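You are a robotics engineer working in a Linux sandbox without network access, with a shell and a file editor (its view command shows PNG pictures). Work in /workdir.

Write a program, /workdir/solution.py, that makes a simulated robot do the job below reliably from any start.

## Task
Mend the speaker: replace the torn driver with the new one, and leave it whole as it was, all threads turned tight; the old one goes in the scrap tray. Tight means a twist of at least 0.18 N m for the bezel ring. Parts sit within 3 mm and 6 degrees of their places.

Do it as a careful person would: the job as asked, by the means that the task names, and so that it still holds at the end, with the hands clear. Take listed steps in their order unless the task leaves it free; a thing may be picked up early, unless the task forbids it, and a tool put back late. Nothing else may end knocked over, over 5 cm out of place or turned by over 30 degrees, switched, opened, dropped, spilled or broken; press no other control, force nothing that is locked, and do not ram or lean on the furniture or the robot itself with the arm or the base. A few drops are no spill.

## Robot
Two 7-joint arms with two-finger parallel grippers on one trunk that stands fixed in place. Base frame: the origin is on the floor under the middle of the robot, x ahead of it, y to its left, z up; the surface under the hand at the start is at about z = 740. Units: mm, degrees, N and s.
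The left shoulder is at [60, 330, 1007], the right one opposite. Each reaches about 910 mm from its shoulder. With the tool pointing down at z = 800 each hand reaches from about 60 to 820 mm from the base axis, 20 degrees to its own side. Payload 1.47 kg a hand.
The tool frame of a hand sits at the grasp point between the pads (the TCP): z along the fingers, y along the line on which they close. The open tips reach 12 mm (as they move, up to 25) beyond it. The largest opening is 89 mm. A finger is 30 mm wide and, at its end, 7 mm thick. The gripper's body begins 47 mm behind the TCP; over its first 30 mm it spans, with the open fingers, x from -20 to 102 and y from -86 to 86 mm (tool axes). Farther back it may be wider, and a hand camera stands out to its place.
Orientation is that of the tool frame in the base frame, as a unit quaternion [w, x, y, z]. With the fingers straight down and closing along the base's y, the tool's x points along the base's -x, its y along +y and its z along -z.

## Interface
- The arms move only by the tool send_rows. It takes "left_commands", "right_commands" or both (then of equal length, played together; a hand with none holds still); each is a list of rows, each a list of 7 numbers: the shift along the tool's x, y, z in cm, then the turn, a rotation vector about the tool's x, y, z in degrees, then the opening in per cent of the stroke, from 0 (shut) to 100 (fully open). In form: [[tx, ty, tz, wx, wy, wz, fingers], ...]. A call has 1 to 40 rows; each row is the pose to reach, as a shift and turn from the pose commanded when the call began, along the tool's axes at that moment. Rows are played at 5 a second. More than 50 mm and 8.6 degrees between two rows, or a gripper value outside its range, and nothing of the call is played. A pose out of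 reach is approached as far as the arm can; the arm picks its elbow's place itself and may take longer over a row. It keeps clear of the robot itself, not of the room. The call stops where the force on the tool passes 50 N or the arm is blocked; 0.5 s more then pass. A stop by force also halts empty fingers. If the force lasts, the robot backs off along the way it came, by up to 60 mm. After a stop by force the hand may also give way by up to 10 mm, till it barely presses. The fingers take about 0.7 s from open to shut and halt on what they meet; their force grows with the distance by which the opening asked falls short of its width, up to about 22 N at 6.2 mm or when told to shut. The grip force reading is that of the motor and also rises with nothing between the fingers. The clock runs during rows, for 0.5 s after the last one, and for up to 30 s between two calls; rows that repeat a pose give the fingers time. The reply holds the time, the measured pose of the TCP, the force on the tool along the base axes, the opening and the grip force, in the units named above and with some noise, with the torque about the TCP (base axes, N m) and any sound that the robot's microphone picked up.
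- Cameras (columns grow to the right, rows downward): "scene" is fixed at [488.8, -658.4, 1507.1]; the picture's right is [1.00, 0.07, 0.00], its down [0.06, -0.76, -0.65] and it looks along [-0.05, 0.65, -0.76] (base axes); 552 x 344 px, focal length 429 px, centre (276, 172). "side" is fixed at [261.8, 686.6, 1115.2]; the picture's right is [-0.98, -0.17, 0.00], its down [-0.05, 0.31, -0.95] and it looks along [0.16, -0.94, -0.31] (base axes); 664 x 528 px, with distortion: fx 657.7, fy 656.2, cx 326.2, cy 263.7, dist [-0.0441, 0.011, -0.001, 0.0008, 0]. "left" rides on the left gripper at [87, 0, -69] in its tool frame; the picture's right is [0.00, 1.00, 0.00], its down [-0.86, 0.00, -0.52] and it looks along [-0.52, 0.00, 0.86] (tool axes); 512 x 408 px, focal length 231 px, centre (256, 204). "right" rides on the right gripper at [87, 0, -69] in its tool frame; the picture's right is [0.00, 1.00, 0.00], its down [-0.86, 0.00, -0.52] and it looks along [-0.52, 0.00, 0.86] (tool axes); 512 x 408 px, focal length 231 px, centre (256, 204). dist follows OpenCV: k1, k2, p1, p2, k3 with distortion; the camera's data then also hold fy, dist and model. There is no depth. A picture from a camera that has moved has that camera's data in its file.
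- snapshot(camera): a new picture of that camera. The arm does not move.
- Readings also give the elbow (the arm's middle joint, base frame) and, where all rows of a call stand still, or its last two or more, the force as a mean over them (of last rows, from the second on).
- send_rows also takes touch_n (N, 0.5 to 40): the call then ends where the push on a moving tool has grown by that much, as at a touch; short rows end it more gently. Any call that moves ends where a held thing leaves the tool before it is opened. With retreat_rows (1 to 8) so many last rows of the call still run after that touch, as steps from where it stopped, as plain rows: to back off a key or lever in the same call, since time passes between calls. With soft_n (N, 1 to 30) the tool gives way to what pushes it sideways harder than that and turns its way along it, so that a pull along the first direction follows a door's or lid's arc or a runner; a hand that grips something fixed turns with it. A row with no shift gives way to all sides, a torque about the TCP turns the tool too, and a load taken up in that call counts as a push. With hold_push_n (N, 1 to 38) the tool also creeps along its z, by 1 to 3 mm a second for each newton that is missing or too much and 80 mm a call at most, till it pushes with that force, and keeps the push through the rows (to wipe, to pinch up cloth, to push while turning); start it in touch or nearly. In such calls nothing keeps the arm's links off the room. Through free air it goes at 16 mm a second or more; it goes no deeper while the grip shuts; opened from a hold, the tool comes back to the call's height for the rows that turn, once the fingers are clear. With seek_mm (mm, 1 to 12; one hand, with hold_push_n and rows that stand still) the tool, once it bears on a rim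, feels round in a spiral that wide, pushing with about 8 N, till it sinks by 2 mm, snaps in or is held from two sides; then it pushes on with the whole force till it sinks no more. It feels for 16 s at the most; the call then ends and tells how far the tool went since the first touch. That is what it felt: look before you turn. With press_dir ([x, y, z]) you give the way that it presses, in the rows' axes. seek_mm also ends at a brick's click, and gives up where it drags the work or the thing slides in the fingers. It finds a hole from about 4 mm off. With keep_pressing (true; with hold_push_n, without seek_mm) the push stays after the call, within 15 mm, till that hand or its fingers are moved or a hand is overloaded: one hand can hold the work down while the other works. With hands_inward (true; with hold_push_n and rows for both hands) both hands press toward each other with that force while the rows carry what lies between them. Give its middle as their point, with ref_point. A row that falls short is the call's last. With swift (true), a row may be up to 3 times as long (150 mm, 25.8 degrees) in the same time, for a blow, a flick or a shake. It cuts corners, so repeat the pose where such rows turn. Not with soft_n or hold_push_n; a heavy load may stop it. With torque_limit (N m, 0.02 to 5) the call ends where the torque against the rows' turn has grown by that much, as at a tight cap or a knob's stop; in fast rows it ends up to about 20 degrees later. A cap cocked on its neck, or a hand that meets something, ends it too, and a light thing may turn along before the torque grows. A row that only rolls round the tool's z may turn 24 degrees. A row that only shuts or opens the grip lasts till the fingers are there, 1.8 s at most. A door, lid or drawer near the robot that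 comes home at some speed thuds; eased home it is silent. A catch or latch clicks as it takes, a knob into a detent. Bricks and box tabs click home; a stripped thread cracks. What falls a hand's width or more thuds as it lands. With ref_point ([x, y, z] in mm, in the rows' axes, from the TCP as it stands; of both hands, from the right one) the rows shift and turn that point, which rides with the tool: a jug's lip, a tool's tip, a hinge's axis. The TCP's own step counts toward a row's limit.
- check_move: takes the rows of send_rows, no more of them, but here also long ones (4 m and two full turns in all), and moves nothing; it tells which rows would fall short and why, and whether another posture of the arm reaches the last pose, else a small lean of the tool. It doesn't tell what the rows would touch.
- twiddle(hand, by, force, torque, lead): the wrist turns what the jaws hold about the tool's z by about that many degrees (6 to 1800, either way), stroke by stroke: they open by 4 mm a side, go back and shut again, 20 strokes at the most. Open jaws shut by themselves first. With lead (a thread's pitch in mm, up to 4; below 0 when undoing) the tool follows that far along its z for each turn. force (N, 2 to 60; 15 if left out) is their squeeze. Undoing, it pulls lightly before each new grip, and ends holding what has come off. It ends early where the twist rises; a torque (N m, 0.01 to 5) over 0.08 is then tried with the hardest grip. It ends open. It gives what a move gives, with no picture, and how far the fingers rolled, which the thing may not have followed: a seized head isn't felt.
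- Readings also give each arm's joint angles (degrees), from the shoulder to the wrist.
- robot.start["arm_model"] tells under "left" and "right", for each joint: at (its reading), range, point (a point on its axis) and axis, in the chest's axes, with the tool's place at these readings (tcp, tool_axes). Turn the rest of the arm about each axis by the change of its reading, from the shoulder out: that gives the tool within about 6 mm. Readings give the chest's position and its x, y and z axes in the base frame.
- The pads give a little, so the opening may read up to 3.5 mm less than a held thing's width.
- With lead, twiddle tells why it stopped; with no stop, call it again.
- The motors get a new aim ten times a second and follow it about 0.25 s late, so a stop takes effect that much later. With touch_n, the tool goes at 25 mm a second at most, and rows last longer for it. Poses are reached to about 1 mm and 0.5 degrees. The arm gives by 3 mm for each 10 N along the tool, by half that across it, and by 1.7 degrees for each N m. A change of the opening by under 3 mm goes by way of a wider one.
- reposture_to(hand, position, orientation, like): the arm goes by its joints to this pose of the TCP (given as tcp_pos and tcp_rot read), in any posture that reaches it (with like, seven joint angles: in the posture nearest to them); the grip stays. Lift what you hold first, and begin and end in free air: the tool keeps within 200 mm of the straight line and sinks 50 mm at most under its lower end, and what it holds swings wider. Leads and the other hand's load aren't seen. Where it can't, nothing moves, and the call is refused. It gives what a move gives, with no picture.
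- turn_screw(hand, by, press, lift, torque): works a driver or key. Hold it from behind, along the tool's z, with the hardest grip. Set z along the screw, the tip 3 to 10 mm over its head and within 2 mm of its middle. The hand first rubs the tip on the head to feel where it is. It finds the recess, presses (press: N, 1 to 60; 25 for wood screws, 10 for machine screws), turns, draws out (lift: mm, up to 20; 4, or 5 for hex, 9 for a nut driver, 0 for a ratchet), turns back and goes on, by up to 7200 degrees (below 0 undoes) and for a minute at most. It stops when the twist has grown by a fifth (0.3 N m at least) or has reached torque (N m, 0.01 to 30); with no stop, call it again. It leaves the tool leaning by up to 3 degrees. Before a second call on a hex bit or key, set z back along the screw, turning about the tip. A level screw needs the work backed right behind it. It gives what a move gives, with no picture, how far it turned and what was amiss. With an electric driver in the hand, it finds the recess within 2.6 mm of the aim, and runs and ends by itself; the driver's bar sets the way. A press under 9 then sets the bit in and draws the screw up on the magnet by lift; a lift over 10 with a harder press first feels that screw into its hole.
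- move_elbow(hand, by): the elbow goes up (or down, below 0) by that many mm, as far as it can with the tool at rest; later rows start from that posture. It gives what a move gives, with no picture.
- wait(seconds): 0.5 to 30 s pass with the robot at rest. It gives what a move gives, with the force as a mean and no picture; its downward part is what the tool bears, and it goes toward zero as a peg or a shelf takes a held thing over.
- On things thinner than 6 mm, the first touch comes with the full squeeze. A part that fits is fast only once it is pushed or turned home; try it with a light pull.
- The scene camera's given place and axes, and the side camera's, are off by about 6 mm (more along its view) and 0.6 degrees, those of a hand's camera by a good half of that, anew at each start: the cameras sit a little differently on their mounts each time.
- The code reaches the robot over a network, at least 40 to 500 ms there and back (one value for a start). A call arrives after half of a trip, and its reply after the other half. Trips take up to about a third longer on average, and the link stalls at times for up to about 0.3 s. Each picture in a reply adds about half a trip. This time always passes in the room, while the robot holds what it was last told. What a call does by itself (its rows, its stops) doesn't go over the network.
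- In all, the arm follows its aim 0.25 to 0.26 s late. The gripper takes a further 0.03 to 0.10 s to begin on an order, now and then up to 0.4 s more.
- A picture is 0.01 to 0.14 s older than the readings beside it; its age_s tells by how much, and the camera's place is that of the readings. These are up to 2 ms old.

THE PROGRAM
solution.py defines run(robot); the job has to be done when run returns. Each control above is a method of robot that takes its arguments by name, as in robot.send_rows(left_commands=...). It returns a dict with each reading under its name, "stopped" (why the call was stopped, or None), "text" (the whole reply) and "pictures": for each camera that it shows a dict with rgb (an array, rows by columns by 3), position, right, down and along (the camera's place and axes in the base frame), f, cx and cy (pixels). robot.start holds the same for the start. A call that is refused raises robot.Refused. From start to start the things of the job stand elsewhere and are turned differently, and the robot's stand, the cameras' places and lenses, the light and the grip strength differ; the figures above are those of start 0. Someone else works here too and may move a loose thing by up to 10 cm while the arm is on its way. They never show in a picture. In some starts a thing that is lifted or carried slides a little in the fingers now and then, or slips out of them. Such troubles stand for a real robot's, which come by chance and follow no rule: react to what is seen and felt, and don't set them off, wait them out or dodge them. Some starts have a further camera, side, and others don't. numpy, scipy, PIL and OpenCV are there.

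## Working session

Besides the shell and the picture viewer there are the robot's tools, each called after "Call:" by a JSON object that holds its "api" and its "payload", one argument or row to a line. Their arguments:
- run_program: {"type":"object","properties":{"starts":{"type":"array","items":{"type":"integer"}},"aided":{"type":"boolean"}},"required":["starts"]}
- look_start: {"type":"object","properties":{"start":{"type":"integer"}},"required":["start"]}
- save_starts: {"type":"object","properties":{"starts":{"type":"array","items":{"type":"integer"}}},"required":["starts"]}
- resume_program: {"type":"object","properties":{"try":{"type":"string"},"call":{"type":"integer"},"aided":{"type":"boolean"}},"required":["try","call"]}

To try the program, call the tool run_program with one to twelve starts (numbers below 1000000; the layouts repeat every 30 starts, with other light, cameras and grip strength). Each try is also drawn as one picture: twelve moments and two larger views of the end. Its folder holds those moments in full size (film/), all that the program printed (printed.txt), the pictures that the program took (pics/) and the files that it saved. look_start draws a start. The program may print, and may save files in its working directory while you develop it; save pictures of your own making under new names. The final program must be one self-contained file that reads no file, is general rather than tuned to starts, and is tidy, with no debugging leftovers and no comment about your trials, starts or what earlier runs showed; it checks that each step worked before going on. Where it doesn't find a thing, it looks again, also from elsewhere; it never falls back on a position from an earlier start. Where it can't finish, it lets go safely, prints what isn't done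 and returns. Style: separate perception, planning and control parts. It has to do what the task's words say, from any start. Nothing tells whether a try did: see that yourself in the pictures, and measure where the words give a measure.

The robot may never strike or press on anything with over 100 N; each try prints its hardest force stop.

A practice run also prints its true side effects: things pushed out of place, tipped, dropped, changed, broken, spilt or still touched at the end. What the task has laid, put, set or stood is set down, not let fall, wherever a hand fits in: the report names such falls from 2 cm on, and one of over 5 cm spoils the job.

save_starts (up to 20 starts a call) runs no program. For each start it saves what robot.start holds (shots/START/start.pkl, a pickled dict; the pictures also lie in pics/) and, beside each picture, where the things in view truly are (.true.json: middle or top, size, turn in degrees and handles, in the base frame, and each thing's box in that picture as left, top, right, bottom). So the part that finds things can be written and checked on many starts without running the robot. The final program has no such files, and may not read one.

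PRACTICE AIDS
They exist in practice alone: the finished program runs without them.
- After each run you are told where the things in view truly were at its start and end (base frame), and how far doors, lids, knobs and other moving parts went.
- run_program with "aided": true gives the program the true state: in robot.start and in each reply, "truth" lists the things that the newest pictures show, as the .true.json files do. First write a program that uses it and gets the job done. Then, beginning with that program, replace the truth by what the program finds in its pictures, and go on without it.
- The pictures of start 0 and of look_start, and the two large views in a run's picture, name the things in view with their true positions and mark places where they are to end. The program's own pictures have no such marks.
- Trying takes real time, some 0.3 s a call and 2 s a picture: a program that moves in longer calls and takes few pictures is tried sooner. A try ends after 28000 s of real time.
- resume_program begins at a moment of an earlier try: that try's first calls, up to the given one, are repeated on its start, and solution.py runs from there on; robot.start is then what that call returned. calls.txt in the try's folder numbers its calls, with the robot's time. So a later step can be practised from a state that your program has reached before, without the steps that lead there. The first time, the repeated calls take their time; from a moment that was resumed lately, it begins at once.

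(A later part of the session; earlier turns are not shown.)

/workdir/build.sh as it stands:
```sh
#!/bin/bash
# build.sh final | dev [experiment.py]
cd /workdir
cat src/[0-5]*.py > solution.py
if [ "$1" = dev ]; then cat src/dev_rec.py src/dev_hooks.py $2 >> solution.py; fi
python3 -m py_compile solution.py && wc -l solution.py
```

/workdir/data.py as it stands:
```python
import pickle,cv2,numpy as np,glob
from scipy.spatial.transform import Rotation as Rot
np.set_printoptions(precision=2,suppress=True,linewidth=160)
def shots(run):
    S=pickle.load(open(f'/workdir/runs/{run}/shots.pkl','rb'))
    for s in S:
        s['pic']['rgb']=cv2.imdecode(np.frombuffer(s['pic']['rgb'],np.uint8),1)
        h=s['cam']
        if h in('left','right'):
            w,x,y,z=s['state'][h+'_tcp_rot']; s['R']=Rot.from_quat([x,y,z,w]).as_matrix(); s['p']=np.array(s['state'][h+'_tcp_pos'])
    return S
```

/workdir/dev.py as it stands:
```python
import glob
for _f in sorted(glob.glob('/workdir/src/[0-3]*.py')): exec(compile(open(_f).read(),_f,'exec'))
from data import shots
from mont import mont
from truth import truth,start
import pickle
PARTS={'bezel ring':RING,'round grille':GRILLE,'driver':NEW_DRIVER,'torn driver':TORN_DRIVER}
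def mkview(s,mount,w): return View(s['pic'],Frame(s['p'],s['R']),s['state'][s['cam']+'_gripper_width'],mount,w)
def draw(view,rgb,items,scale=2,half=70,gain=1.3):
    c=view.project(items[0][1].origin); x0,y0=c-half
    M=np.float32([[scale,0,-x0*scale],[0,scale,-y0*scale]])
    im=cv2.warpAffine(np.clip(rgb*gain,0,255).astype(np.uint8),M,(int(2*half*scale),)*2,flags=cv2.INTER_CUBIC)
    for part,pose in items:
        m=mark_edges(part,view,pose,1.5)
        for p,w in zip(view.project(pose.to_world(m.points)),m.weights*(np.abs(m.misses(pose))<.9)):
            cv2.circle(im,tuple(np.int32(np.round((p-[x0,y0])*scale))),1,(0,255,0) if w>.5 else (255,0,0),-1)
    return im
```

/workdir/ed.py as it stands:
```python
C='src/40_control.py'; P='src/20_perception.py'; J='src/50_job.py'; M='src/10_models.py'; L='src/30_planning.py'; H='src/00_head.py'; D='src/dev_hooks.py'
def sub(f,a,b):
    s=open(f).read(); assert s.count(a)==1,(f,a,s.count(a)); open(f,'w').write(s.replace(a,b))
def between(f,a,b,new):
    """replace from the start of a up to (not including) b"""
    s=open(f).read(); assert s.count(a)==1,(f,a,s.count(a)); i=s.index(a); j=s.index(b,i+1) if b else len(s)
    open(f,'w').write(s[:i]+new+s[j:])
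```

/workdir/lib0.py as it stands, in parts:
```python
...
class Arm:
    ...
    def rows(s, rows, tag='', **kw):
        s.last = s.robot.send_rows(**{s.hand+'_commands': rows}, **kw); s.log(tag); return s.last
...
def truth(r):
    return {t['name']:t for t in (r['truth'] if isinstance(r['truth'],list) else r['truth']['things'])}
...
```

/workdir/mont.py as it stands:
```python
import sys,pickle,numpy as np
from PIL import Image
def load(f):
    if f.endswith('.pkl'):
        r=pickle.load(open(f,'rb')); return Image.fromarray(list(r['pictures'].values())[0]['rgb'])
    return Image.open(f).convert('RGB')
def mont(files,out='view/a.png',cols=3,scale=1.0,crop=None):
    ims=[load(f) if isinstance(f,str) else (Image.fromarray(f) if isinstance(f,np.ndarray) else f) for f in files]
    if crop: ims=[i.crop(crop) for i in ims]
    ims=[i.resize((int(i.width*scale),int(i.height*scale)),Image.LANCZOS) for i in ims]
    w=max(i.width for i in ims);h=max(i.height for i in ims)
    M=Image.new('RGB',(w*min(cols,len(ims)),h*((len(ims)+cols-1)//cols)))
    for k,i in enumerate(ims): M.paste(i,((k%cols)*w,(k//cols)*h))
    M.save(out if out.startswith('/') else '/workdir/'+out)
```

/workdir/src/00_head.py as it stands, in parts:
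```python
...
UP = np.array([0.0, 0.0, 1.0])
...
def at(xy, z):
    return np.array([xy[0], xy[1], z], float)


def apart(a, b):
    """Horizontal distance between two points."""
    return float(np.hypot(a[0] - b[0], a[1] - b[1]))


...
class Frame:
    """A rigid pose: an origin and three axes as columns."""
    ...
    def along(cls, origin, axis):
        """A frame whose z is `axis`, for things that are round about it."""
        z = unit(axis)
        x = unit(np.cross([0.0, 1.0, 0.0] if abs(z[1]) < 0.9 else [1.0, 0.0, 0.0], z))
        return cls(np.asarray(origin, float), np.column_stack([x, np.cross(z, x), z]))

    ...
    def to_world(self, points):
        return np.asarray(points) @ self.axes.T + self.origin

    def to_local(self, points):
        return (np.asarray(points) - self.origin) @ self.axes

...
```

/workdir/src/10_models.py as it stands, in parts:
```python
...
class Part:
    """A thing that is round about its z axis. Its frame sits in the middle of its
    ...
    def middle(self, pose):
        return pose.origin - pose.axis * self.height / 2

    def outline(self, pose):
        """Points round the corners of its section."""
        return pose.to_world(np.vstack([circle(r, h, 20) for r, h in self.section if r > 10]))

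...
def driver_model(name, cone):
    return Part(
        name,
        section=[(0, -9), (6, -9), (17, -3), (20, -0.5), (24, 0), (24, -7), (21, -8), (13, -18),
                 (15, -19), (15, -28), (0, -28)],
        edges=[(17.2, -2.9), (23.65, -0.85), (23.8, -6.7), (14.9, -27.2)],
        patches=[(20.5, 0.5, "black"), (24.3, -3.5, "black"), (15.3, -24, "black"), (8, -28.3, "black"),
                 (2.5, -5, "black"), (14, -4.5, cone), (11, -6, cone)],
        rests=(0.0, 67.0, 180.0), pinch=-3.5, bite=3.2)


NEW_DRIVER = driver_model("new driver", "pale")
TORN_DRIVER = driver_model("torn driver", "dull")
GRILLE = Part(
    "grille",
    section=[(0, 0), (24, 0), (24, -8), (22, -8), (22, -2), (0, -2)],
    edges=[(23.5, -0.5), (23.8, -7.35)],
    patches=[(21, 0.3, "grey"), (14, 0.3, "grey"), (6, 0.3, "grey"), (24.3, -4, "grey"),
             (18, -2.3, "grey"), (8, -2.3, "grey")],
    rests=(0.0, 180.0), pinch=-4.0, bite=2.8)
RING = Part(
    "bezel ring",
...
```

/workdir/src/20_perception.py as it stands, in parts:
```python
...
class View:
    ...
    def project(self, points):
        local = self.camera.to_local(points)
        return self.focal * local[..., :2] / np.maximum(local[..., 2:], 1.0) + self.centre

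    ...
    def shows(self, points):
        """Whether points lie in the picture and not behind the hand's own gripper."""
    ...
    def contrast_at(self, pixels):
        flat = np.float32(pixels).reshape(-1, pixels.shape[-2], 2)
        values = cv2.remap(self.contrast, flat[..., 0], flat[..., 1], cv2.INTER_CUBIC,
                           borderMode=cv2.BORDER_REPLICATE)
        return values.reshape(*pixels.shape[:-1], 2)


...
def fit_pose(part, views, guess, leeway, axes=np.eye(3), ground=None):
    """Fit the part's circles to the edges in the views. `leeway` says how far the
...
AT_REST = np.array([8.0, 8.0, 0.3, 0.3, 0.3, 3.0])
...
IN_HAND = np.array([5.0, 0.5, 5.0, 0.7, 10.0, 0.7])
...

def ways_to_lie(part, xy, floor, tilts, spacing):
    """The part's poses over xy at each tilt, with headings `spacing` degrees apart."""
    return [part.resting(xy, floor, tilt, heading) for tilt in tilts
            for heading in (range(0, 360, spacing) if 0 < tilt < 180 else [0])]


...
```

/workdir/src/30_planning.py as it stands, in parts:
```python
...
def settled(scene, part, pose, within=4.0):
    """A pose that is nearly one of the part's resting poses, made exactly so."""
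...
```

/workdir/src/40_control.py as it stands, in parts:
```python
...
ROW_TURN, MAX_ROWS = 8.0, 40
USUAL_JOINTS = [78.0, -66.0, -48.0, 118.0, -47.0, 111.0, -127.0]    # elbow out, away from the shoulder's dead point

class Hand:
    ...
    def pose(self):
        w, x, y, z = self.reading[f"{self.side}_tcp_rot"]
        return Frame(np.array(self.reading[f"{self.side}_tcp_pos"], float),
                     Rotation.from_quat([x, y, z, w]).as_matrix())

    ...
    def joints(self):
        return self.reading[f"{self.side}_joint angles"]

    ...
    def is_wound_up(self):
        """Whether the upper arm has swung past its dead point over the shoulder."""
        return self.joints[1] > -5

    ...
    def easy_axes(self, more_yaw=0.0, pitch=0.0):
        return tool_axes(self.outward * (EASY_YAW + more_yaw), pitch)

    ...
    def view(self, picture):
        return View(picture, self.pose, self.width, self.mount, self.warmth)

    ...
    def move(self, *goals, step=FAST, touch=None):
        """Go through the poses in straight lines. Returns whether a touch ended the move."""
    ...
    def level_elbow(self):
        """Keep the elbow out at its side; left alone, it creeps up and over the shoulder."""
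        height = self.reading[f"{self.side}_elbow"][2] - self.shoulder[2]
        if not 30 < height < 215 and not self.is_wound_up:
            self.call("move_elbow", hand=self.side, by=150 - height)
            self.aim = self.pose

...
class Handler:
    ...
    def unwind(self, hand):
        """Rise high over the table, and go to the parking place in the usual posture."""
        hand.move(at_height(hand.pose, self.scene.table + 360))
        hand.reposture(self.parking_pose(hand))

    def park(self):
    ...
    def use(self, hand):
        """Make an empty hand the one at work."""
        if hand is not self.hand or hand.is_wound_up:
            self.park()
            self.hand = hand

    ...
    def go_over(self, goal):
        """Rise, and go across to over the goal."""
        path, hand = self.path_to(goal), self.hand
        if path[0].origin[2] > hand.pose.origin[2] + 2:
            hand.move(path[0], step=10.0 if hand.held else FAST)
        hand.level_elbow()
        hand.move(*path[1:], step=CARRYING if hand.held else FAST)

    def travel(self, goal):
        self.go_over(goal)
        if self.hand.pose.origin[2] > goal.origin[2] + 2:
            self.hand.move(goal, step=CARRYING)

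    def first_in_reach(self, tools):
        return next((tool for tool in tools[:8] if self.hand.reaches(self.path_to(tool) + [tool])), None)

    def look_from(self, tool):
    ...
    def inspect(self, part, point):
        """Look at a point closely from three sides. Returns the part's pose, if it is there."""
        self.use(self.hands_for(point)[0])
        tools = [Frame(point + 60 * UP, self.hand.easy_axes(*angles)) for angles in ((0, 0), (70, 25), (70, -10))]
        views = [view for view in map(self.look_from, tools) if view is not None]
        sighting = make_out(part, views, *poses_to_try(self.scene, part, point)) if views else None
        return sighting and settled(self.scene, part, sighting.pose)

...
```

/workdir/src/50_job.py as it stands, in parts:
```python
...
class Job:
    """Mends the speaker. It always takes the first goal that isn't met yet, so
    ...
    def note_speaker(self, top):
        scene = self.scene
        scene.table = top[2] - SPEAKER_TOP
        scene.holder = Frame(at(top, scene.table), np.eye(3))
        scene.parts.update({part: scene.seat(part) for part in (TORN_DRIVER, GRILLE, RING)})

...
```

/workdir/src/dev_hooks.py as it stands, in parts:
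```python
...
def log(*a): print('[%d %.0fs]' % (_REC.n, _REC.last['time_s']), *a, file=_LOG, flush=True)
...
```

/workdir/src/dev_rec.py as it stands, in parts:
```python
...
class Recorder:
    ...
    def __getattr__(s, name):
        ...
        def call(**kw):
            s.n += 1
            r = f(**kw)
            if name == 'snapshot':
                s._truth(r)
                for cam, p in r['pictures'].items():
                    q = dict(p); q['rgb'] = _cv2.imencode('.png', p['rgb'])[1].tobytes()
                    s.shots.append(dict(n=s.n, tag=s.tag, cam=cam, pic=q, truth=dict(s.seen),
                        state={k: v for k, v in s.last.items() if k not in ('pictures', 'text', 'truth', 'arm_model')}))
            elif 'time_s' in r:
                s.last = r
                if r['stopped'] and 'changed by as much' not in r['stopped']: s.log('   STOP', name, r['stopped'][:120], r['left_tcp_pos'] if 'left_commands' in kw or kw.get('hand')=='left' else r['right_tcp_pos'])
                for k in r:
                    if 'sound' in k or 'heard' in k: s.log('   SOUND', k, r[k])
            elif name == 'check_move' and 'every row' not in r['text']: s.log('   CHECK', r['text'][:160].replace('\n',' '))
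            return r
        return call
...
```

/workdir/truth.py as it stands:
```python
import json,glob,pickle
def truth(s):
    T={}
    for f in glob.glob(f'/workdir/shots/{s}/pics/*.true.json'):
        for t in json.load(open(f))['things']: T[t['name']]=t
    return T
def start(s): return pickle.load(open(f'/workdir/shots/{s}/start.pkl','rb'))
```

```bash
cd /workdir && python3 - <<'E'
from ed import *
sub(C,'USUAL_JOINTS = [78.0, -66.0, -48.0, 118.0,','USUAL_JOINTS = [-102.0, 66.0, 132.0, 118.0,')
sub(C,'return self.joints[1] > -5','return self.joints[1] < 5')
sub(C,'''    def first_in_reach(self, tools):
''','''    def first_in_reach(self, tools):
        self.hand.level_elbow()
''')
sub(C,'''        hand.level_elbow()
        hand.move(*path[1:]''','''        hand.move(*path[1:]''')
sub('src/dev_rec.py',"elif name == 'check_move' and 'every row' not in r['text']: s.log('   CHECK', r['text'][:160].replace('\\n',' '))",
 "elif name == 'check_move' and 'every row' not in r['text']: s.log('   CHECK', r['text'][:5], r['text'][r['text'].find('('):][:90].replace('\\n',' '))")
E
cat > e2.py <<'E'
def dev_run(robot):
    job=Job(robot); H=job.handler; sc=job.scene
    np.set_printoptions(precision=0)
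    def show(t): log(t,np.array(h.joints),np.array(h.reading[h.side+'_elbow']))
    for h in sorted(H.hands, key=lambda hand: -abs(hand.pose.origin[1])):
        show('start'); H.unwind(h); show('park')
    top=np.array(robot.truth['bezel ring']['centre'],float)+15*UP
    job.note_speaker(top); h=H.hands[robot.start['left_tcp_pos'][0]>420]; H.use(h); o=h.outward
    def go(p,y=0,pitch=0):
        t=Frame(np.array([p[0],p[1]*o,p[2]],float),h.easy_axes(y,pitch))
        if H.first_in_reach([t]) is None: log('unreachable',p,y,pitch); return
        H.travel(t); show((p,y,pitch))
    for x,y in ((410,90),(410,-110),(min(top[0]+50,560),-110)):
        for height, more_yaw, pitch in ((90, 0, 0), (35, -35, 0), (40, 70, 35), (35, 70, -12), (35, 140, 0)): go((x,y,860+height),more_yaw,pitch)
        go((x-30,y+190,985),-15)
    for p in ((410,-250,860),(280,0,860),(280,350,860),(450,450,860),(410,0,860)): go(p)
    H.park(); show('park')
E
./build.sh dev e2.py
```

```text
1783 solution.py
```

Call:
{"api": "run_program", "payload": {
  "starts": [16,13],
  "aided": true
}}

```text
start 16: the program ran to its end; ended at 132 s after 74 calls; force stops 0; side effects: none; picture: runs/016_start16/film.png
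truly, at the start (base frame, mm): driver middle [569.0, -194.0, 754.0], turned 119.0 degrees; round grille middle [510.0, -60.0, 828.0], turned -90.0 degrees; bezel ring middle [510.0, -60.0, 820.0], turned -90.0 degrees; torn driver middle [510.0, -60.0, 810.0], turned -90.0 degrees; can scrap top [438.0, 130.0, 744.0], turned -83.0 degrees; scrap tray middle [438.0, 130.0, 752.0], turned -83.0 degrees; leaflet middle [796.0, 37.0, 873.0], turned -104.0 degrees
truly, at the end (base frame, mm): driver middle [569.0, -194.0, 754.0], turned 119.0 degrees; round grille middle [510.0, -60.0, 828.0], turned -90.0 degrees; bezel ring middle [510.0, -60.0, 820.0], turned -90.0 degrees; torn driver middle [510.0, -60.0, 810.0], turned -90.0 degrees; can scrap top [438.0, 130.0, 744.0], turned -83.0 degrees; spider ring middle [420.0, -600.0, 746.0], turned -90.0 degrees; voice coil middle [410.0, -720.0, 769.0], turned -90.0 degrees; woofer cone middle [580.0, -650.0, 755.0], turned -90.0 degrees

start 13: the program ran to its end; ended at 117 s after 68 calls; force stops 0; side effects: none; picture: runs/016_start13/film.png
truly, at the start (base frame, mm): driver middle [468.0, -70.0, 754.0], turned 149.0 degrees; round grille middle [460.0, 90.0, 828.0], turned -90.0 degrees; bezel ring middle [460.0, 90.0, 820.0], turned -90.0 degrees; torn driver middle [460.0, 90.0, 810.0], turned -90.0 degrees; can scrap top [357.0, 336.0, 744.0], turned -86.0 degrees; scrap tray middle [357.0, 336.0, 752.0], turned -86.0 degrees
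truly, at the end (base frame, mm): driver middle [468.0, -70.0, 754.0], turned 149.0 degrees; round grille middle [460.0, 90.0, 828.0], turned -90.0 degrees; bezel ring middle [460.0, 90.0, 820.0], turned -90.0 degrees; torn driver middle [460.0, 90.0, 810.0], turned -90.0 degrees; can scrap top [357.0, 336.0, 744.0], turned -86.0 degrees; spider ring middle [370.0, -450.0, 746.0], turned -90.0 degrees; voice coil middle [360.0, -570.0, 769.0], turned -90.0 degrees; scrap tray middle [357.0, 336.0, 752.0], turned -86.0 degrees; woofer cone middle [530.0, -500.0, 755.0], turned -90.0 degrees; woofer frame middle [466.0, -740.0, 782.0], turned -90.0 degrees
```

```bash
cd /workdir && cut -c1-130 runs/016_start16/log.txt | sed 's/np.float64//'; head -7 runs/016_start13/log.txt | cut -c1-130; grep -c "" runs/016_start13/log.txt; grep "unreach\|CHECK\|!!" runs/016_start13/log.txt | cut -c1-130
```

```text
[0 0s] start [  64.  -35.  -25.  119.  -14.   93. -138.] [  24. -457. 1277.]
[0 0s] unwind right
[2 6s] park [-102.   67.  132.  118.  -47.  112. -126.] [  46. -588. 1152.]
[2 6s] start [  67.  -18.  -38.  124.  -12.   71. -146.] [  71.  392. 1299.]
[2 6s] unwind left
[4 11s] park [-102.   68.  132.  118.  -47.  112. -127.] [  47.  594. 1152.]
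[6 16s] ((410, 90, 950), 0, 0) [-56.  47. 107. 125. -46.  78. -89.] [ 218. -468. 1219.]
[9 20s] ((410, 90, 895), -35, 0) [ -51.   56.  100.  128.  -56.   76. -119.] [ 248. -482. 1180.]
[12 26s] ((410, 90, 900), 70, 35) [-78.  52.  98. 147. -36.  33. -43.] [ 159. -542. 1194.]
[15 30s] ((410, 90, 895), 70, -12) [-41.  18.  84. 124. -30.  66. -30.] [ 167. -355. 1287.]
[18 35s] ((410, 90, 895), 140, 0) [-51.  55. 100. 128. -56.  76.  56.] [ 248. -480. 1181.]
[20 40s] ((380, 280, 985), -15, 0) [ -73.   88.  129.  134.  -59.  116. -107.] [ 179. -598. 1050.]
[22 44s] ((410, -110, 950), 0, 0) [ -5.  67.  97.  92. -67.  96. -71.] [ 334. -302. 1127.]
[25 48s] ((410, -110, 895), -35, 0) [  -6.   74.   96.   95.  -73.   94. -104.] [ 344. -305. 1095.]
[28 54s] ((410, -110, 900), 70, 35) [-32.  80.  93. 121. -80.  53.  -0.] [ 333. -438. 1058.]
[31 58s] ((410, -110, 895), 70, -12) [  6.  62.  82.  84. -62.  98.  -4.] [ 314. -252. 1138.]
[33 62s] ((410, -110, 895), 140, 0) [ -6.  55.  81.  97. -56.  78.  65.] [ 309. -301. 1167.]
[35 67s] ((380, 80, 985), -15, 0) [-41.  75. 118. 122. -61. 104. -87.] [ 298. -476. 1107.]
[37 70s] (((560.0), -110, 950), 0, 0) [ 10.  70.  90.  54. -74. 101. -94.] [ 322. -232. 1108.]
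[40 74s] (((560.0), -110, 895), -35, 0) [   6.   75.   89.   61.  -76.   97. -127.] [ 334. -245. 1084.]
[43 80s] (((560.0), -110, 900), 70, 35) [-21.  87.  96.  93. -75.  62. -21.] [ 351. -388. 1024.]
[47 86s] (((560.0), -110, 895), 70, -12) [ 30.  63.  42.  39. -44.  97. -34.] [ 283. -158. 1106.]
[49 90s] (((560.0), -110, 895), 140, 0) [ 18.  51.  41.  63. -32.  77.  36.] [ 291. -216. 1160.]
[51 95s] (((530.0), 80, 985), -15, 0) [ -36.   42.   86.   97.  -42.   82. -119.] [ 252. -406. 1224.]
[54 101s] ((410, -250, 860), 0, 0) [ 26.  72.  77.  59. -68.  89. -77.] [ 291. -155. 1085.]
[57 105s] ((280, 0, 860), 0, 0) [-32.  65. 100. 135. -65.  79. -56.] [ 311. -421. 1139.]
[61 111s] ((280, 350, 860), 0, 0) [-114.  101.  117.  165.  -66.  107. -108.] [ -20. -615.  974.]
[66 117s] ((450, 450, 860), 0, 0) [-107.   46.   96.  135.  -52.   64. -139.] [  48. -543. 1214.]
[70 124s] ((410, 0, 860), 0, 0) [-24.  29.  72. 121. -35.  55. -92.] [ 227. -350. 1255.]
[74 132s] park [ -99.   70.  132.  117.  -49.  114. -125.] [  56. -597. 1141.]
[0 0s] start [  60.  -32.  -32.  116.  -16.   92. -149.] [  23.  445. 1279.]
[0 0s] unwind left
[2 5s] park [-102.   68.  132.  118.  -47.  112. -126.] [  45.  590. 1151.]
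[2 5s] start [  37.  -11.    2.  111.    0.   80. -141.] [  53. -329. 1305.]
[2 5s] unwind right
[4 10s] park [-102.   67.  132.  118.  -47.  112. -127.] [  45. -588. 1151.]
[6 14s] ((410, 90, 950), 0, 0) [-55.  47. 106. 124. -46.  78. -89.] [ 220.  473. 1215.]
30
```

```bash
cd /workdir && cat > t8.py <<'E'
from dev import *
ims=[]
for run in ('015_start14','015_start15','015_start17'):
  S=shots(run); k=0
  for s in S:
    t=s['truth'].get('driver')
    if t and t['tilt']>170 and s['tag'].split(' ')[0] in ('let_go','inspect','set_down') and k<4:
        v=mkview(s,s['mount'],s['w']); c=np.array(t['centre'],float)
        if np.linalg.norm(c-v.camera.origin)>200: continue
        k+=1
        pose=Frame.along(c-14*UP,-UP); f=fit_pose(NEW_DRIVER,[v],pose,AT_REST,ground='plain'); print(run,s['n'],s['tag'],f.pose.origin-pose.origin,round(f.edges,2),round(f.shades,2))
        ims.append(draw(v,s['pic']['rgb'],[(NEW_DRIVER,f.pose)],scale=2,half=70,gain=1.6))
mont(ims,cols=4)
E
python3 t8.py; grep -v "CHECK\|check_grasp" runs/015_start18/log.txt | awk '/turn_over/{f=1} f' | head -14 | cut -c1-170
```

```text
015_start14 220 let_go  [ 0.11 -0.12  0.54] 0.96 0.51
015_start14 374 inspect new driver [0. 0. 0.] 0.0 0.0
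015_start14 414 inspect new driver [0. 0. 0.] 0.0 0.0
015_start15 323 let_go  [-0.   -0.05  0.89] 0.96 0.53
015_start15 415 inspect new driver [0.18 0.29 0.86] 0.94 0.57
015_start15 421 inspect new driver [-0.62  0.64  0.33] 1.0 0.41
015_start15 426 inspect new driver [-0.4   0.55  0.82] 0.9 0.56
015_start17 271 let_go  [-0.07 -0.13  0.5 ] 0.88 0.51
015_start17 314 inspect new driver [ 0.05 -0.17  0.37] 0.98 0.53
015_start17 319 inspect new driver [-0.49  0.39  0.64] 0.92 0.42
015_start17 324 inspect new driver [-0.16 -0.16  0.73] 0.82 0.57
[123 265s] turn_over
[135 291s]     find_in_hand S(F([368.7  21.9 942. ] t177.3 h157) e0.82 s0.59) grille mid [368.9  21.9 946. ] TRUE [370.0, 21.0, 944.0] t179 2.6s
[135 291s] set_down [289.9 100.2 740.6]
[139 299s]     find_in_hand S(F([296.  102.9 813.4] t168.6 h-165) e0.83 s0.64) grille mid [296.7 103.1 817.4] TRUE [289.0, 99.0, 833.0] t178 2.9s
[141 307s]     lower F([278.8  95.4 780.6] t178.1 h20) -> None tcp [278.3  95.7 776.5] F [-0.4, -0.3, -1.4]
[141 307s] set_down [ 429.9 -219.8  740.6]
[145 316s]     find_in_hand S(F([ 446.5 -213.9  783.9] t166.8 h-165) e0.84 s0.70) grille mid [ 447.4 -213.6  787.8] TRUE [419.0, -224.0, 804.0] t167 2.4s
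[147 324s]     lower F([ 395.5 -233.   780.3] t166.7 h20) -> None tcp [ 395.9 -232.1  777.1] F [-0.8, 0.2, 0.1]
[147 324s] set_down [429.9 180.2 740.6]
[151 333s]     find_in_hand S(F([430.2 180.1 797.3] t178.9 h-57) e0.86 s0.83) grille mid [430.2 180.1 801.3] TRUE [464.0, 175.0, 810.0] t154 0.0s
[153 338s]     lower F([471.7 173.  766.6] t155.0 h170) -> 0.86 tcp [472.5 173.7 767.5] F [-0.2, -0.1, 0.3]
[153 338s] let_go F([429.9 180.2 740.6] t180.0 h-57)
[156 341s]     confirm None grille TRUE [461.0, 175.0, 744.0] t180 0.1s
[156 341s]   !! let_go Setback('the grille is not where it was')
```

View /workdir/view/a.png

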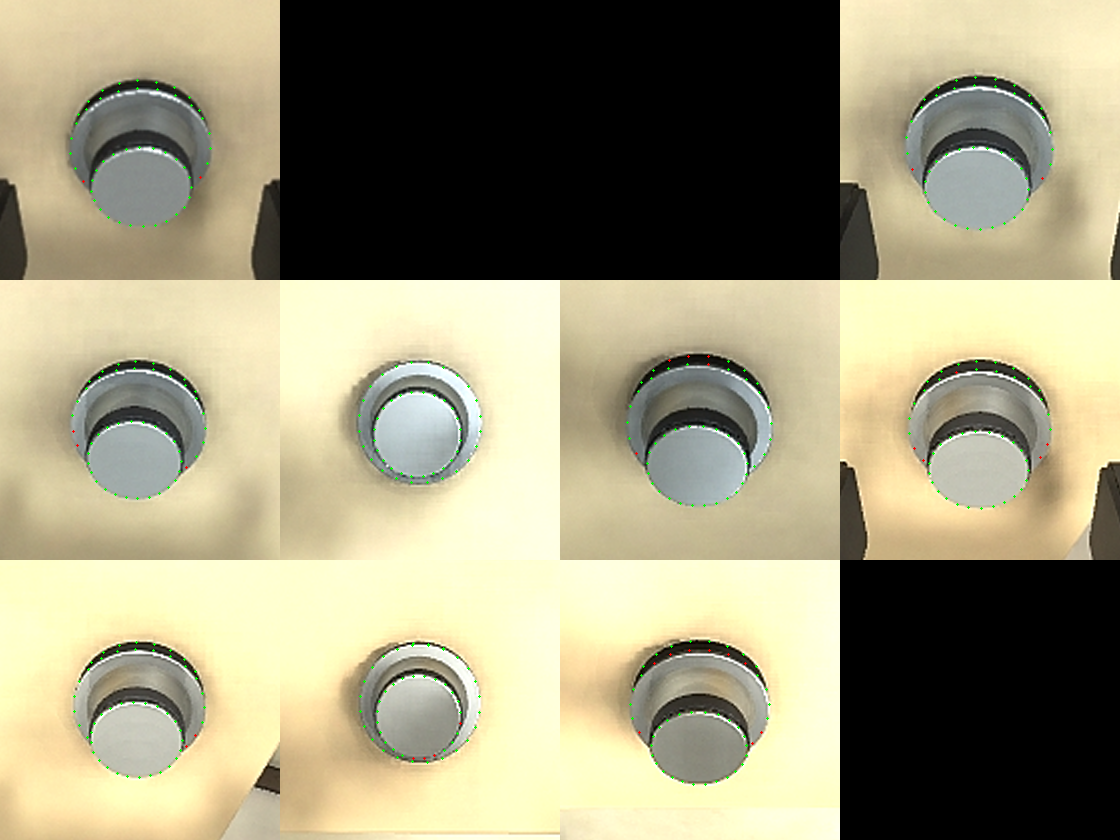

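```bash
cd /workdir && python3 - <<'E'
from ed import *
sub(M,'''(15.3, -24, "black"), (8, -28.3, "black"),
                 (2.5, -5, "black"), (14, -4.5, cone), (11, -6, cone)],''','''(15.3, -23, "black"), (2.5, -5, "black"),
                 (14, -4.5, cone), (11, -6, cone), (8, -28.3, "grey"), (22.3, -7.8, "grey")],''')
E
cat > gdata.py <<'E'
from dev import *
G=[]
for r in sorted(glob.glob('runs/01[245]_start*')):
    for s in shots(r[5:]):
        t=s['truth'].get('round grille')
        if not t or 'mount' not in s or not np.any(s['mount']): continue
        c=np.array(t['centre'],float); v=mkview(s,s['mount'],s['w'])
        if np.linalg.norm(c-v.camera.origin)>190 or not v.shows(c[None])[0] or (3<t['tilt']<177): continue
        if 'bezel ring' in s['truth'] and apart(s['truth']['bezel ring']['centre'],c)<30: continue
        if s['held'] not in (None,'grille'): continue
        s['run']=r[5:]; s['c']=c; s['inv']=t['tilt']>90; G.append(s)
pickle.dump(G,open('/tmp/G.pkl','wb')); print(len(G),sum(s['inv'] for s in G))
ims=[]
for s in [s for s in G if s['inv']][::2][:24]:
    v=mkview(s,s['mount'],s['w']); x,y=np.int32(v.project(s['c']))
    im=np.pad(s['pic']['rgb'],((90,90),(90,90),(0,0)))[y+25:y+155,x+25:x+155]
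    im=cv2.resize(np.clip(im*1.3,0,255).astype(np.uint8),None,fx=1.6,fy=1.6,interpolation=cv2.INTER_CUBIC)
    cv2.putText(im,'%s %d'%(s['run'][-2:],s['n']),(3,15),0,.5,(255,0,0),1); ims.append(im)
mont(ims,cols=6)
E
python3 gdata.py
```

```text
366 51
```

View /workdir/view/a.png

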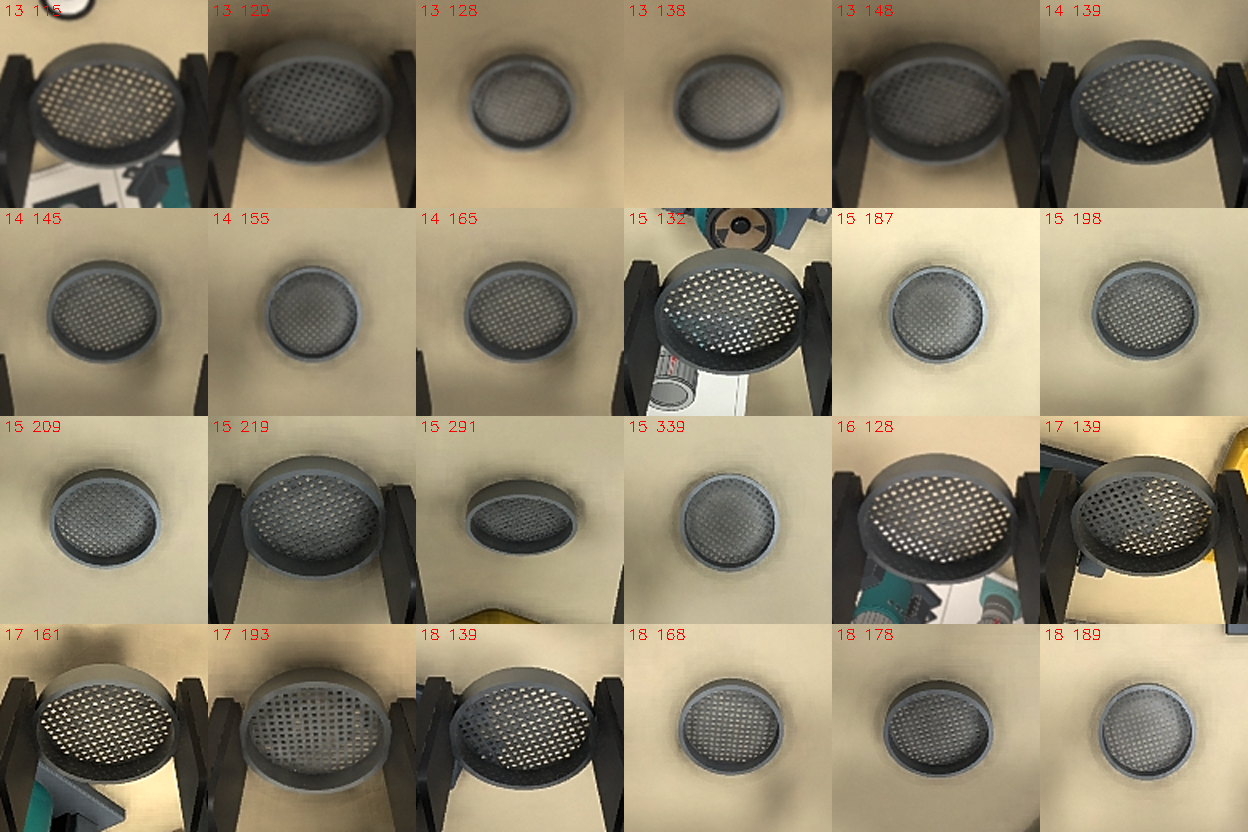

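```bash
cd /workdir && cat > g2.py <<'E'
from dev import *
G=pickle.load(open('/tmp/G.pkl','rb')); rows=[]
def feats(view,upper):
    toward=view.camera.origin-upper.origin; x,y,z=upper.to_local(view.camera.origin)
    polar=np.degrees(np.arctan2(np.hypot(x,y),abs(z)))
    ang=np.arctan2(-y,-x)+np.radians(np.linspace(-45,45,60))
    def arcs(radii,a=ang):
        p=np.stack([np.column_stack([r*np.cos(a),r*np.sin(a),0*a]) for r in radii])
        v=view.contrast_at(view.project(upper.to_world(p)))[...,0]
        return v.mean(),(v-ndimage.gaussian_filter1d(v,4,axis=1,mode='nearest')).std()
    far=arcs([18.5,19.2,19.9]); near=arcs([12,13,14,15],ang+np.pi)
    return polar,np.log(far[0]/near[0]),np.log(far[1]/near[1]),far[1]/far[0]
for s in G:
    v=mkview(s,s['mount'],s['w']); c=s['c']+[0,0,.4]
    pose=Frame.along(c-4*UP,-UP) if s['inv'] else Frame.along(c+4*UP,UP)
    f=fit_pose(GRILLE,[v],pose,AT_REST)
    upper=Frame.along(at(f.pose.origin,c[2]+4),UP)
    where='air' if 748<c[2]<826 or c[2]>830 else ('table' if c[2]<748 else 'spk')
    rows.append((s['inv'],where,*feats(v,upper),s['run'],s['n']))
import matplotlib; matplotlib.use('Agg'); import matplotlib.pyplot as plt
fig,ax=plt.subplots(1,2,figsize=(12,5))
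for r in rows:
    if r[2]<22: continue
    k=dict(c='r' if r[0] else 'b',marker={'air':'x','table':'o','spk':'s'}[r[1]],s=14)
    ax[0].scatter(r[3],r[4],**k); ax[1].scatter(r[3],np.log(r[5]),**k)
plt.savefig('view/a.png',dpi=80)
E
python3 g2.py
```

```text
Traceback (most recent call last):
  File "/workdir/g2.py", line 20, in <module>
    import matplotlib; matplotlib.use('Agg'); import matplotlib.pyplot as plt
    ^^^^^^^^^^^^^^^^^
ModuleNotFoundError: No module named 'matplotlib'
```

View /workdir/view/a.png

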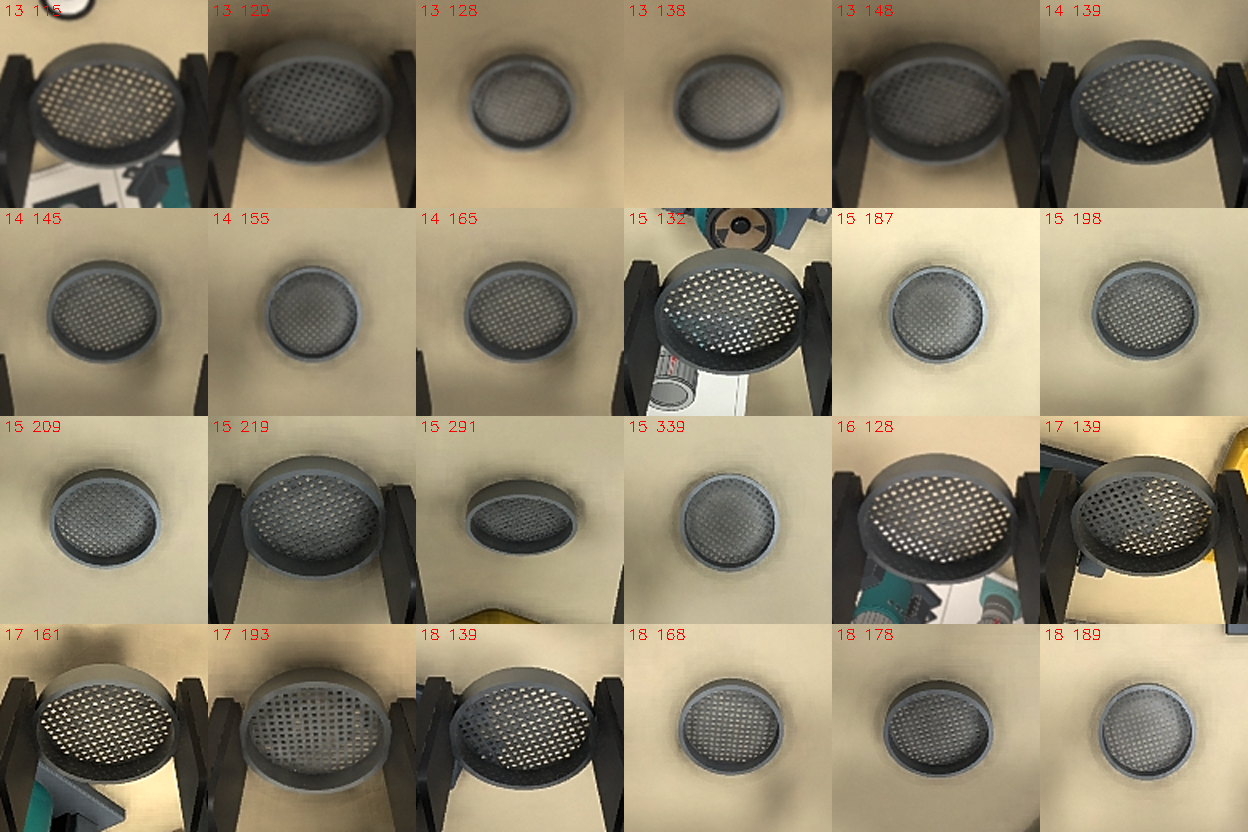

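```bash
cd /workdir && python3 - <<'E'
s=open('g2.py').read(); s=s[:s.index('import matplotlib')]+'''
for where in ('table','spk','air'):
  for inv in (0,1):
    A=np.array([r[2:6] for r in rows if r[0]==inv and r[1]==where and r[2]>25])
    if len(A): print(where,inv,len(A),'bright',np.percentile(A[:,1],[0,10,50,90,100]),'tex',np.percentile(A[:,2],[0,10,50,90,100]),'abs',np.percentile(A[:,3],[0,10,50,90,100]))
'''
open('g2.py','w').write(s)
E
python3 g2.py
```

```text
table 0 169 bright [-0.48 -0.22 -0.13 -0.03  0.12] tex [-0.53 -0.45 -0.32 -0.15  0.1 ] abs [0.06 0.07 0.1  0.22 0.38]
table 1 27 bright [-1.63 -0.93 -0.79 -0.56 -0.51] tex [-3.06 -2.59 -2.29 -1.48 -0.98] abs [0.02 0.02 0.03 0.03 0.06]
spk 0 66 bright [-0.17 -0.02  0.23  0.41  0.51] tex [-0.24 -0.07  0.21  0.36  0.55] abs [0.09 0.11 0.21 0.28 0.36]
air 0 67 bright [-0.51 -0.38 -0.33  0.23  0.35] tex [-0.56 -0.37 -0.1   0.57  0.93] abs [0.1  0.11 0.14 0.27 0.4 ]
air 1 17 bright [-1.53 -1.16 -1.01 -0.87 -0.69] tex [-2.78 -2.69 -2.24 -1.79 -1.63] abs [0.03 0.04 0.09 0.12 0.15]
```

```bash
cd /workdir && python3 - <<'E'
from ed import *
between(M,'GRILLE = Part(','RING = Part(','''GRILLE = Part(
    "grille",
    section=[(0, 0), (24, 0), (24, -8), (22, -8), (22, -3), (0, -3)],
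    edges=[(23.5, -0.5), (23.8, -7.35), (21.9, -8.0)],
    patches=[(21, 0.3, "grey"), (14, 0.3, "grey"), (6, 0.3, "grey"), (24.3, -4, "grey"),
             (23, -8.3, "grey"), (14, -3.3, "grey"), (6, -3.3, "grey")],
    rests=(0.0, 180.0), pinch=-4.0, bite=2.8)
''')
sub(M,'''    def outline(self, pose):''','''    def flipped(self, pose):
        """The pose of the part turned over in its place."""
        return Frame.along(pose.origin - pose.axis * self.height, -pose.axis)

    def outline(self, pose):''')
sub(P,'''def ways_to_lie(''','''def mesh_evidence(view, face):
    """Above 0 where a face of the grille is its top, with holes right up to the far rim;
    below 0 where its dark, smooth inner wall shows there; 0 if the view can't tell."""
    x, y, z = face.to_local(view.camera.origin)
    if not 25 < np.degrees(np.arctan2(np.hypot(x, y), z)) < 65:
        return 0.0

    def brightness_times_grain(radii, direction):
        angles = direction + np.radians(np.linspace(-45, 45, 60))
        arcs = np.multiply.outer(radii, np.column_stack([np.cos(angles), np.sin(angles), 0 * angles]))
        values = view.contrast_at(view.project(face.to_world(arcs)))[..., 0]
        return values.mean() * (values - ndimage.gaussian_filter1d(values, 4, axis=1, mode="nearest")).std() + 1e-6

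    far = brightness_times_grain([18.5, 19.2, 19.9], np.arctan2(-y, -x))
    near = brightness_times_grain([12.0, 13.0, 14.0, 15.0], np.arctan2(y, x))
    return float(np.log(far / near) + 1.25)


def which_way_up(part, views, pose):
    """The pose or, if the views show the grille's other side, its opposite. The
    grille's outline is the same either way up."""
    if part is not GRILLE:
        return pose
    other = part.flipped(pose)
    return pose if sum(mesh_evidence(view, pose) - mesh_evidence(view, other) for view in views) >= 0 else other


def ways_to_lie(''')
sub(C,'''        return sighting and settled(self.scene, part, sighting.pose)''','''        return sighting and settled(self.scene, part, which_way_up(part, views, sighting.pose))''')
E
cat > hdata.py <<'E'
from dev import *
G=[]; N={'bezel ring':'bezel ring','grille':'round grille','new driver':'driver','torn driver':'torn driver'}
for r in sorted(glob.glob('runs/01[245]_start*')):
    for s in shots(r[5:]):
        if not s.get('held') or s['R'][2,2]>-.99: continue
        t=s['truth'].get(N[s['held']])
        if not t or (3<t['tilt']<177): continue
        s['run']=r[5:]; s['c']=np.array(t['centre'],float); s['inv']=t['tilt']>90; s['part']=N[s['held']]; G.append(s)
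pickle.dump(G,open('/tmp/H.pkl','wb')); print(len(G),sum(s['inv'] for s in G))
E
python3 hdata.py
cat > h2.py <<'E'
from dev import *
import collections,time
G=pickle.load(open('/tmp/H.pkl','rb')); R=collections.defaultdict(list)
for s in G:
    part=PARTS[s['part']]; v=mkview(s,s['mount'],s['w']); ax=-UP if s['inv'] else UP
    pose=Frame.along(s['c']+ax*part.height/2,ax)
    f=fit_pose(part,[v],pose,IN_HAND,v.tool.axes)
    d=(part.middle(f.pose)-s['c'])@v.tool.axes
    R[s['part'],s['inv']].append([*d,min(f.pose.tilt,180-f.pose.tilt),f.edges,f.shades,f.score])
for k,A in sorted(R.items()):
    A=np.array(A); print(k,len(A),'mean',A.mean(0),'sd',A[:,:4].std(0),'min',A[:,4:].min(0))
E
python3 h2.py
```

```text
314 25
('bezel ring', False) 86 mean [-1.62  0.21  0.62  0.5   0.84  0.83  1.67] sd [0.45 0.38 0.57 0.3 ] min [0.69 0.8  1.52]
('bezel ring', True) 2 mean [-1.3   0.15  0.03  0.87  0.79  0.75  1.53] sd [0.06 0.18 0.38 0.46] min [0.74 0.73 1.48]
('driver', False) 40 mean [-0.28  0.08 -0.94  0.77  0.75  0.89  1.64] sd [0.52 0.33 0.75 0.78] min [0.54 0.8  1.39]
('driver', True) 6 mean [-0.19  0.19 -0.33  0.91  0.72  0.9   1.61] sd [0.49 0.35 0.13 0.2 ] min [0.66 0.87 1.57]
('round grille', False) 133 mean [-0.39 -0.2  -0.71  0.74  0.93  0.68  1.61] sd [0.44 0.43 0.55 0.44] min [0.78 0.52 1.46]
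('round grille', True) 17 mean [ 0.48  0.19 -1.06  1.3   0.74  0.61  1.34] sd [0.41 0.33 0.56 0.71] min [0.67 0.45 1.2 ]
('torn driver', False) 30 mean [-0.43 -0.09 -0.31  0.99  0.8   0.88  1.68] sd [0.35 0.36 0.39 0.87] min [0.54 0.75 1.45]
```

```bash
cd /workdir && ls && wc -l src/* && cat build.sh && cat ed.py
```

```text
__pycache__
build.sh
col.py
data.py
dev.py
e1.py
e2.py
e3.py
ed.py
exp.py
g2.py
gdata.py
h2.py
hdata.py
lib0.py
lib1.py
mont.py
pics
runs
shots
solution.py
src
start0
t1.py
t2.py
t3.py
t4.py
t5.py
t6.py
t7.py
t8.py
truth.py
tune.py
tune2.py
tune3.py
unwrap.py
v1.py
v2.py
v3.py
view
  126 src/00_head.py
  158 src/10_models.py
  441 src/20_perception.py
  242 src/30_planning.py
  438 src/40_control.py
  298 src/50_job.py
   60 src/dev_hooks.py
   34 src/dev_rec.py
 1797 total
#!/bin/bash
# build.sh final | dev [experiment.py]
cd /workdir
cat src/[0-5]*.py > solution.py
if [ "$1" = dev ]; then cat src/dev_rec.py src/dev_hooks.py $2 >> solution.py; fi
python3 -m py_compile solution.py && wc -l solution.py
C='src/40_control.py'; P='src/20_perception.py'; J='src/50_job.py'; M='src/10_models.py'; L='src/30_planning.py'; H='src/00_head.py'; D='src/dev_hooks.py'
def sub(f,a,b):
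    s=open(f).read(); assert s.count(a)==1,(f,a,s.count(a)); open(f,'w').write(s.replace(a,b))
def between(f,a,b,new):
    """replace from the start of a up to (not including) b"""
    s=open(f).read(); assert s.count(a)==1,(f,a,s.count(a)); i=s.index(a); j=s.index(b,i+1) if b else len(s)
    open(f,'w').write(s[:i]+new+s[j:])
```

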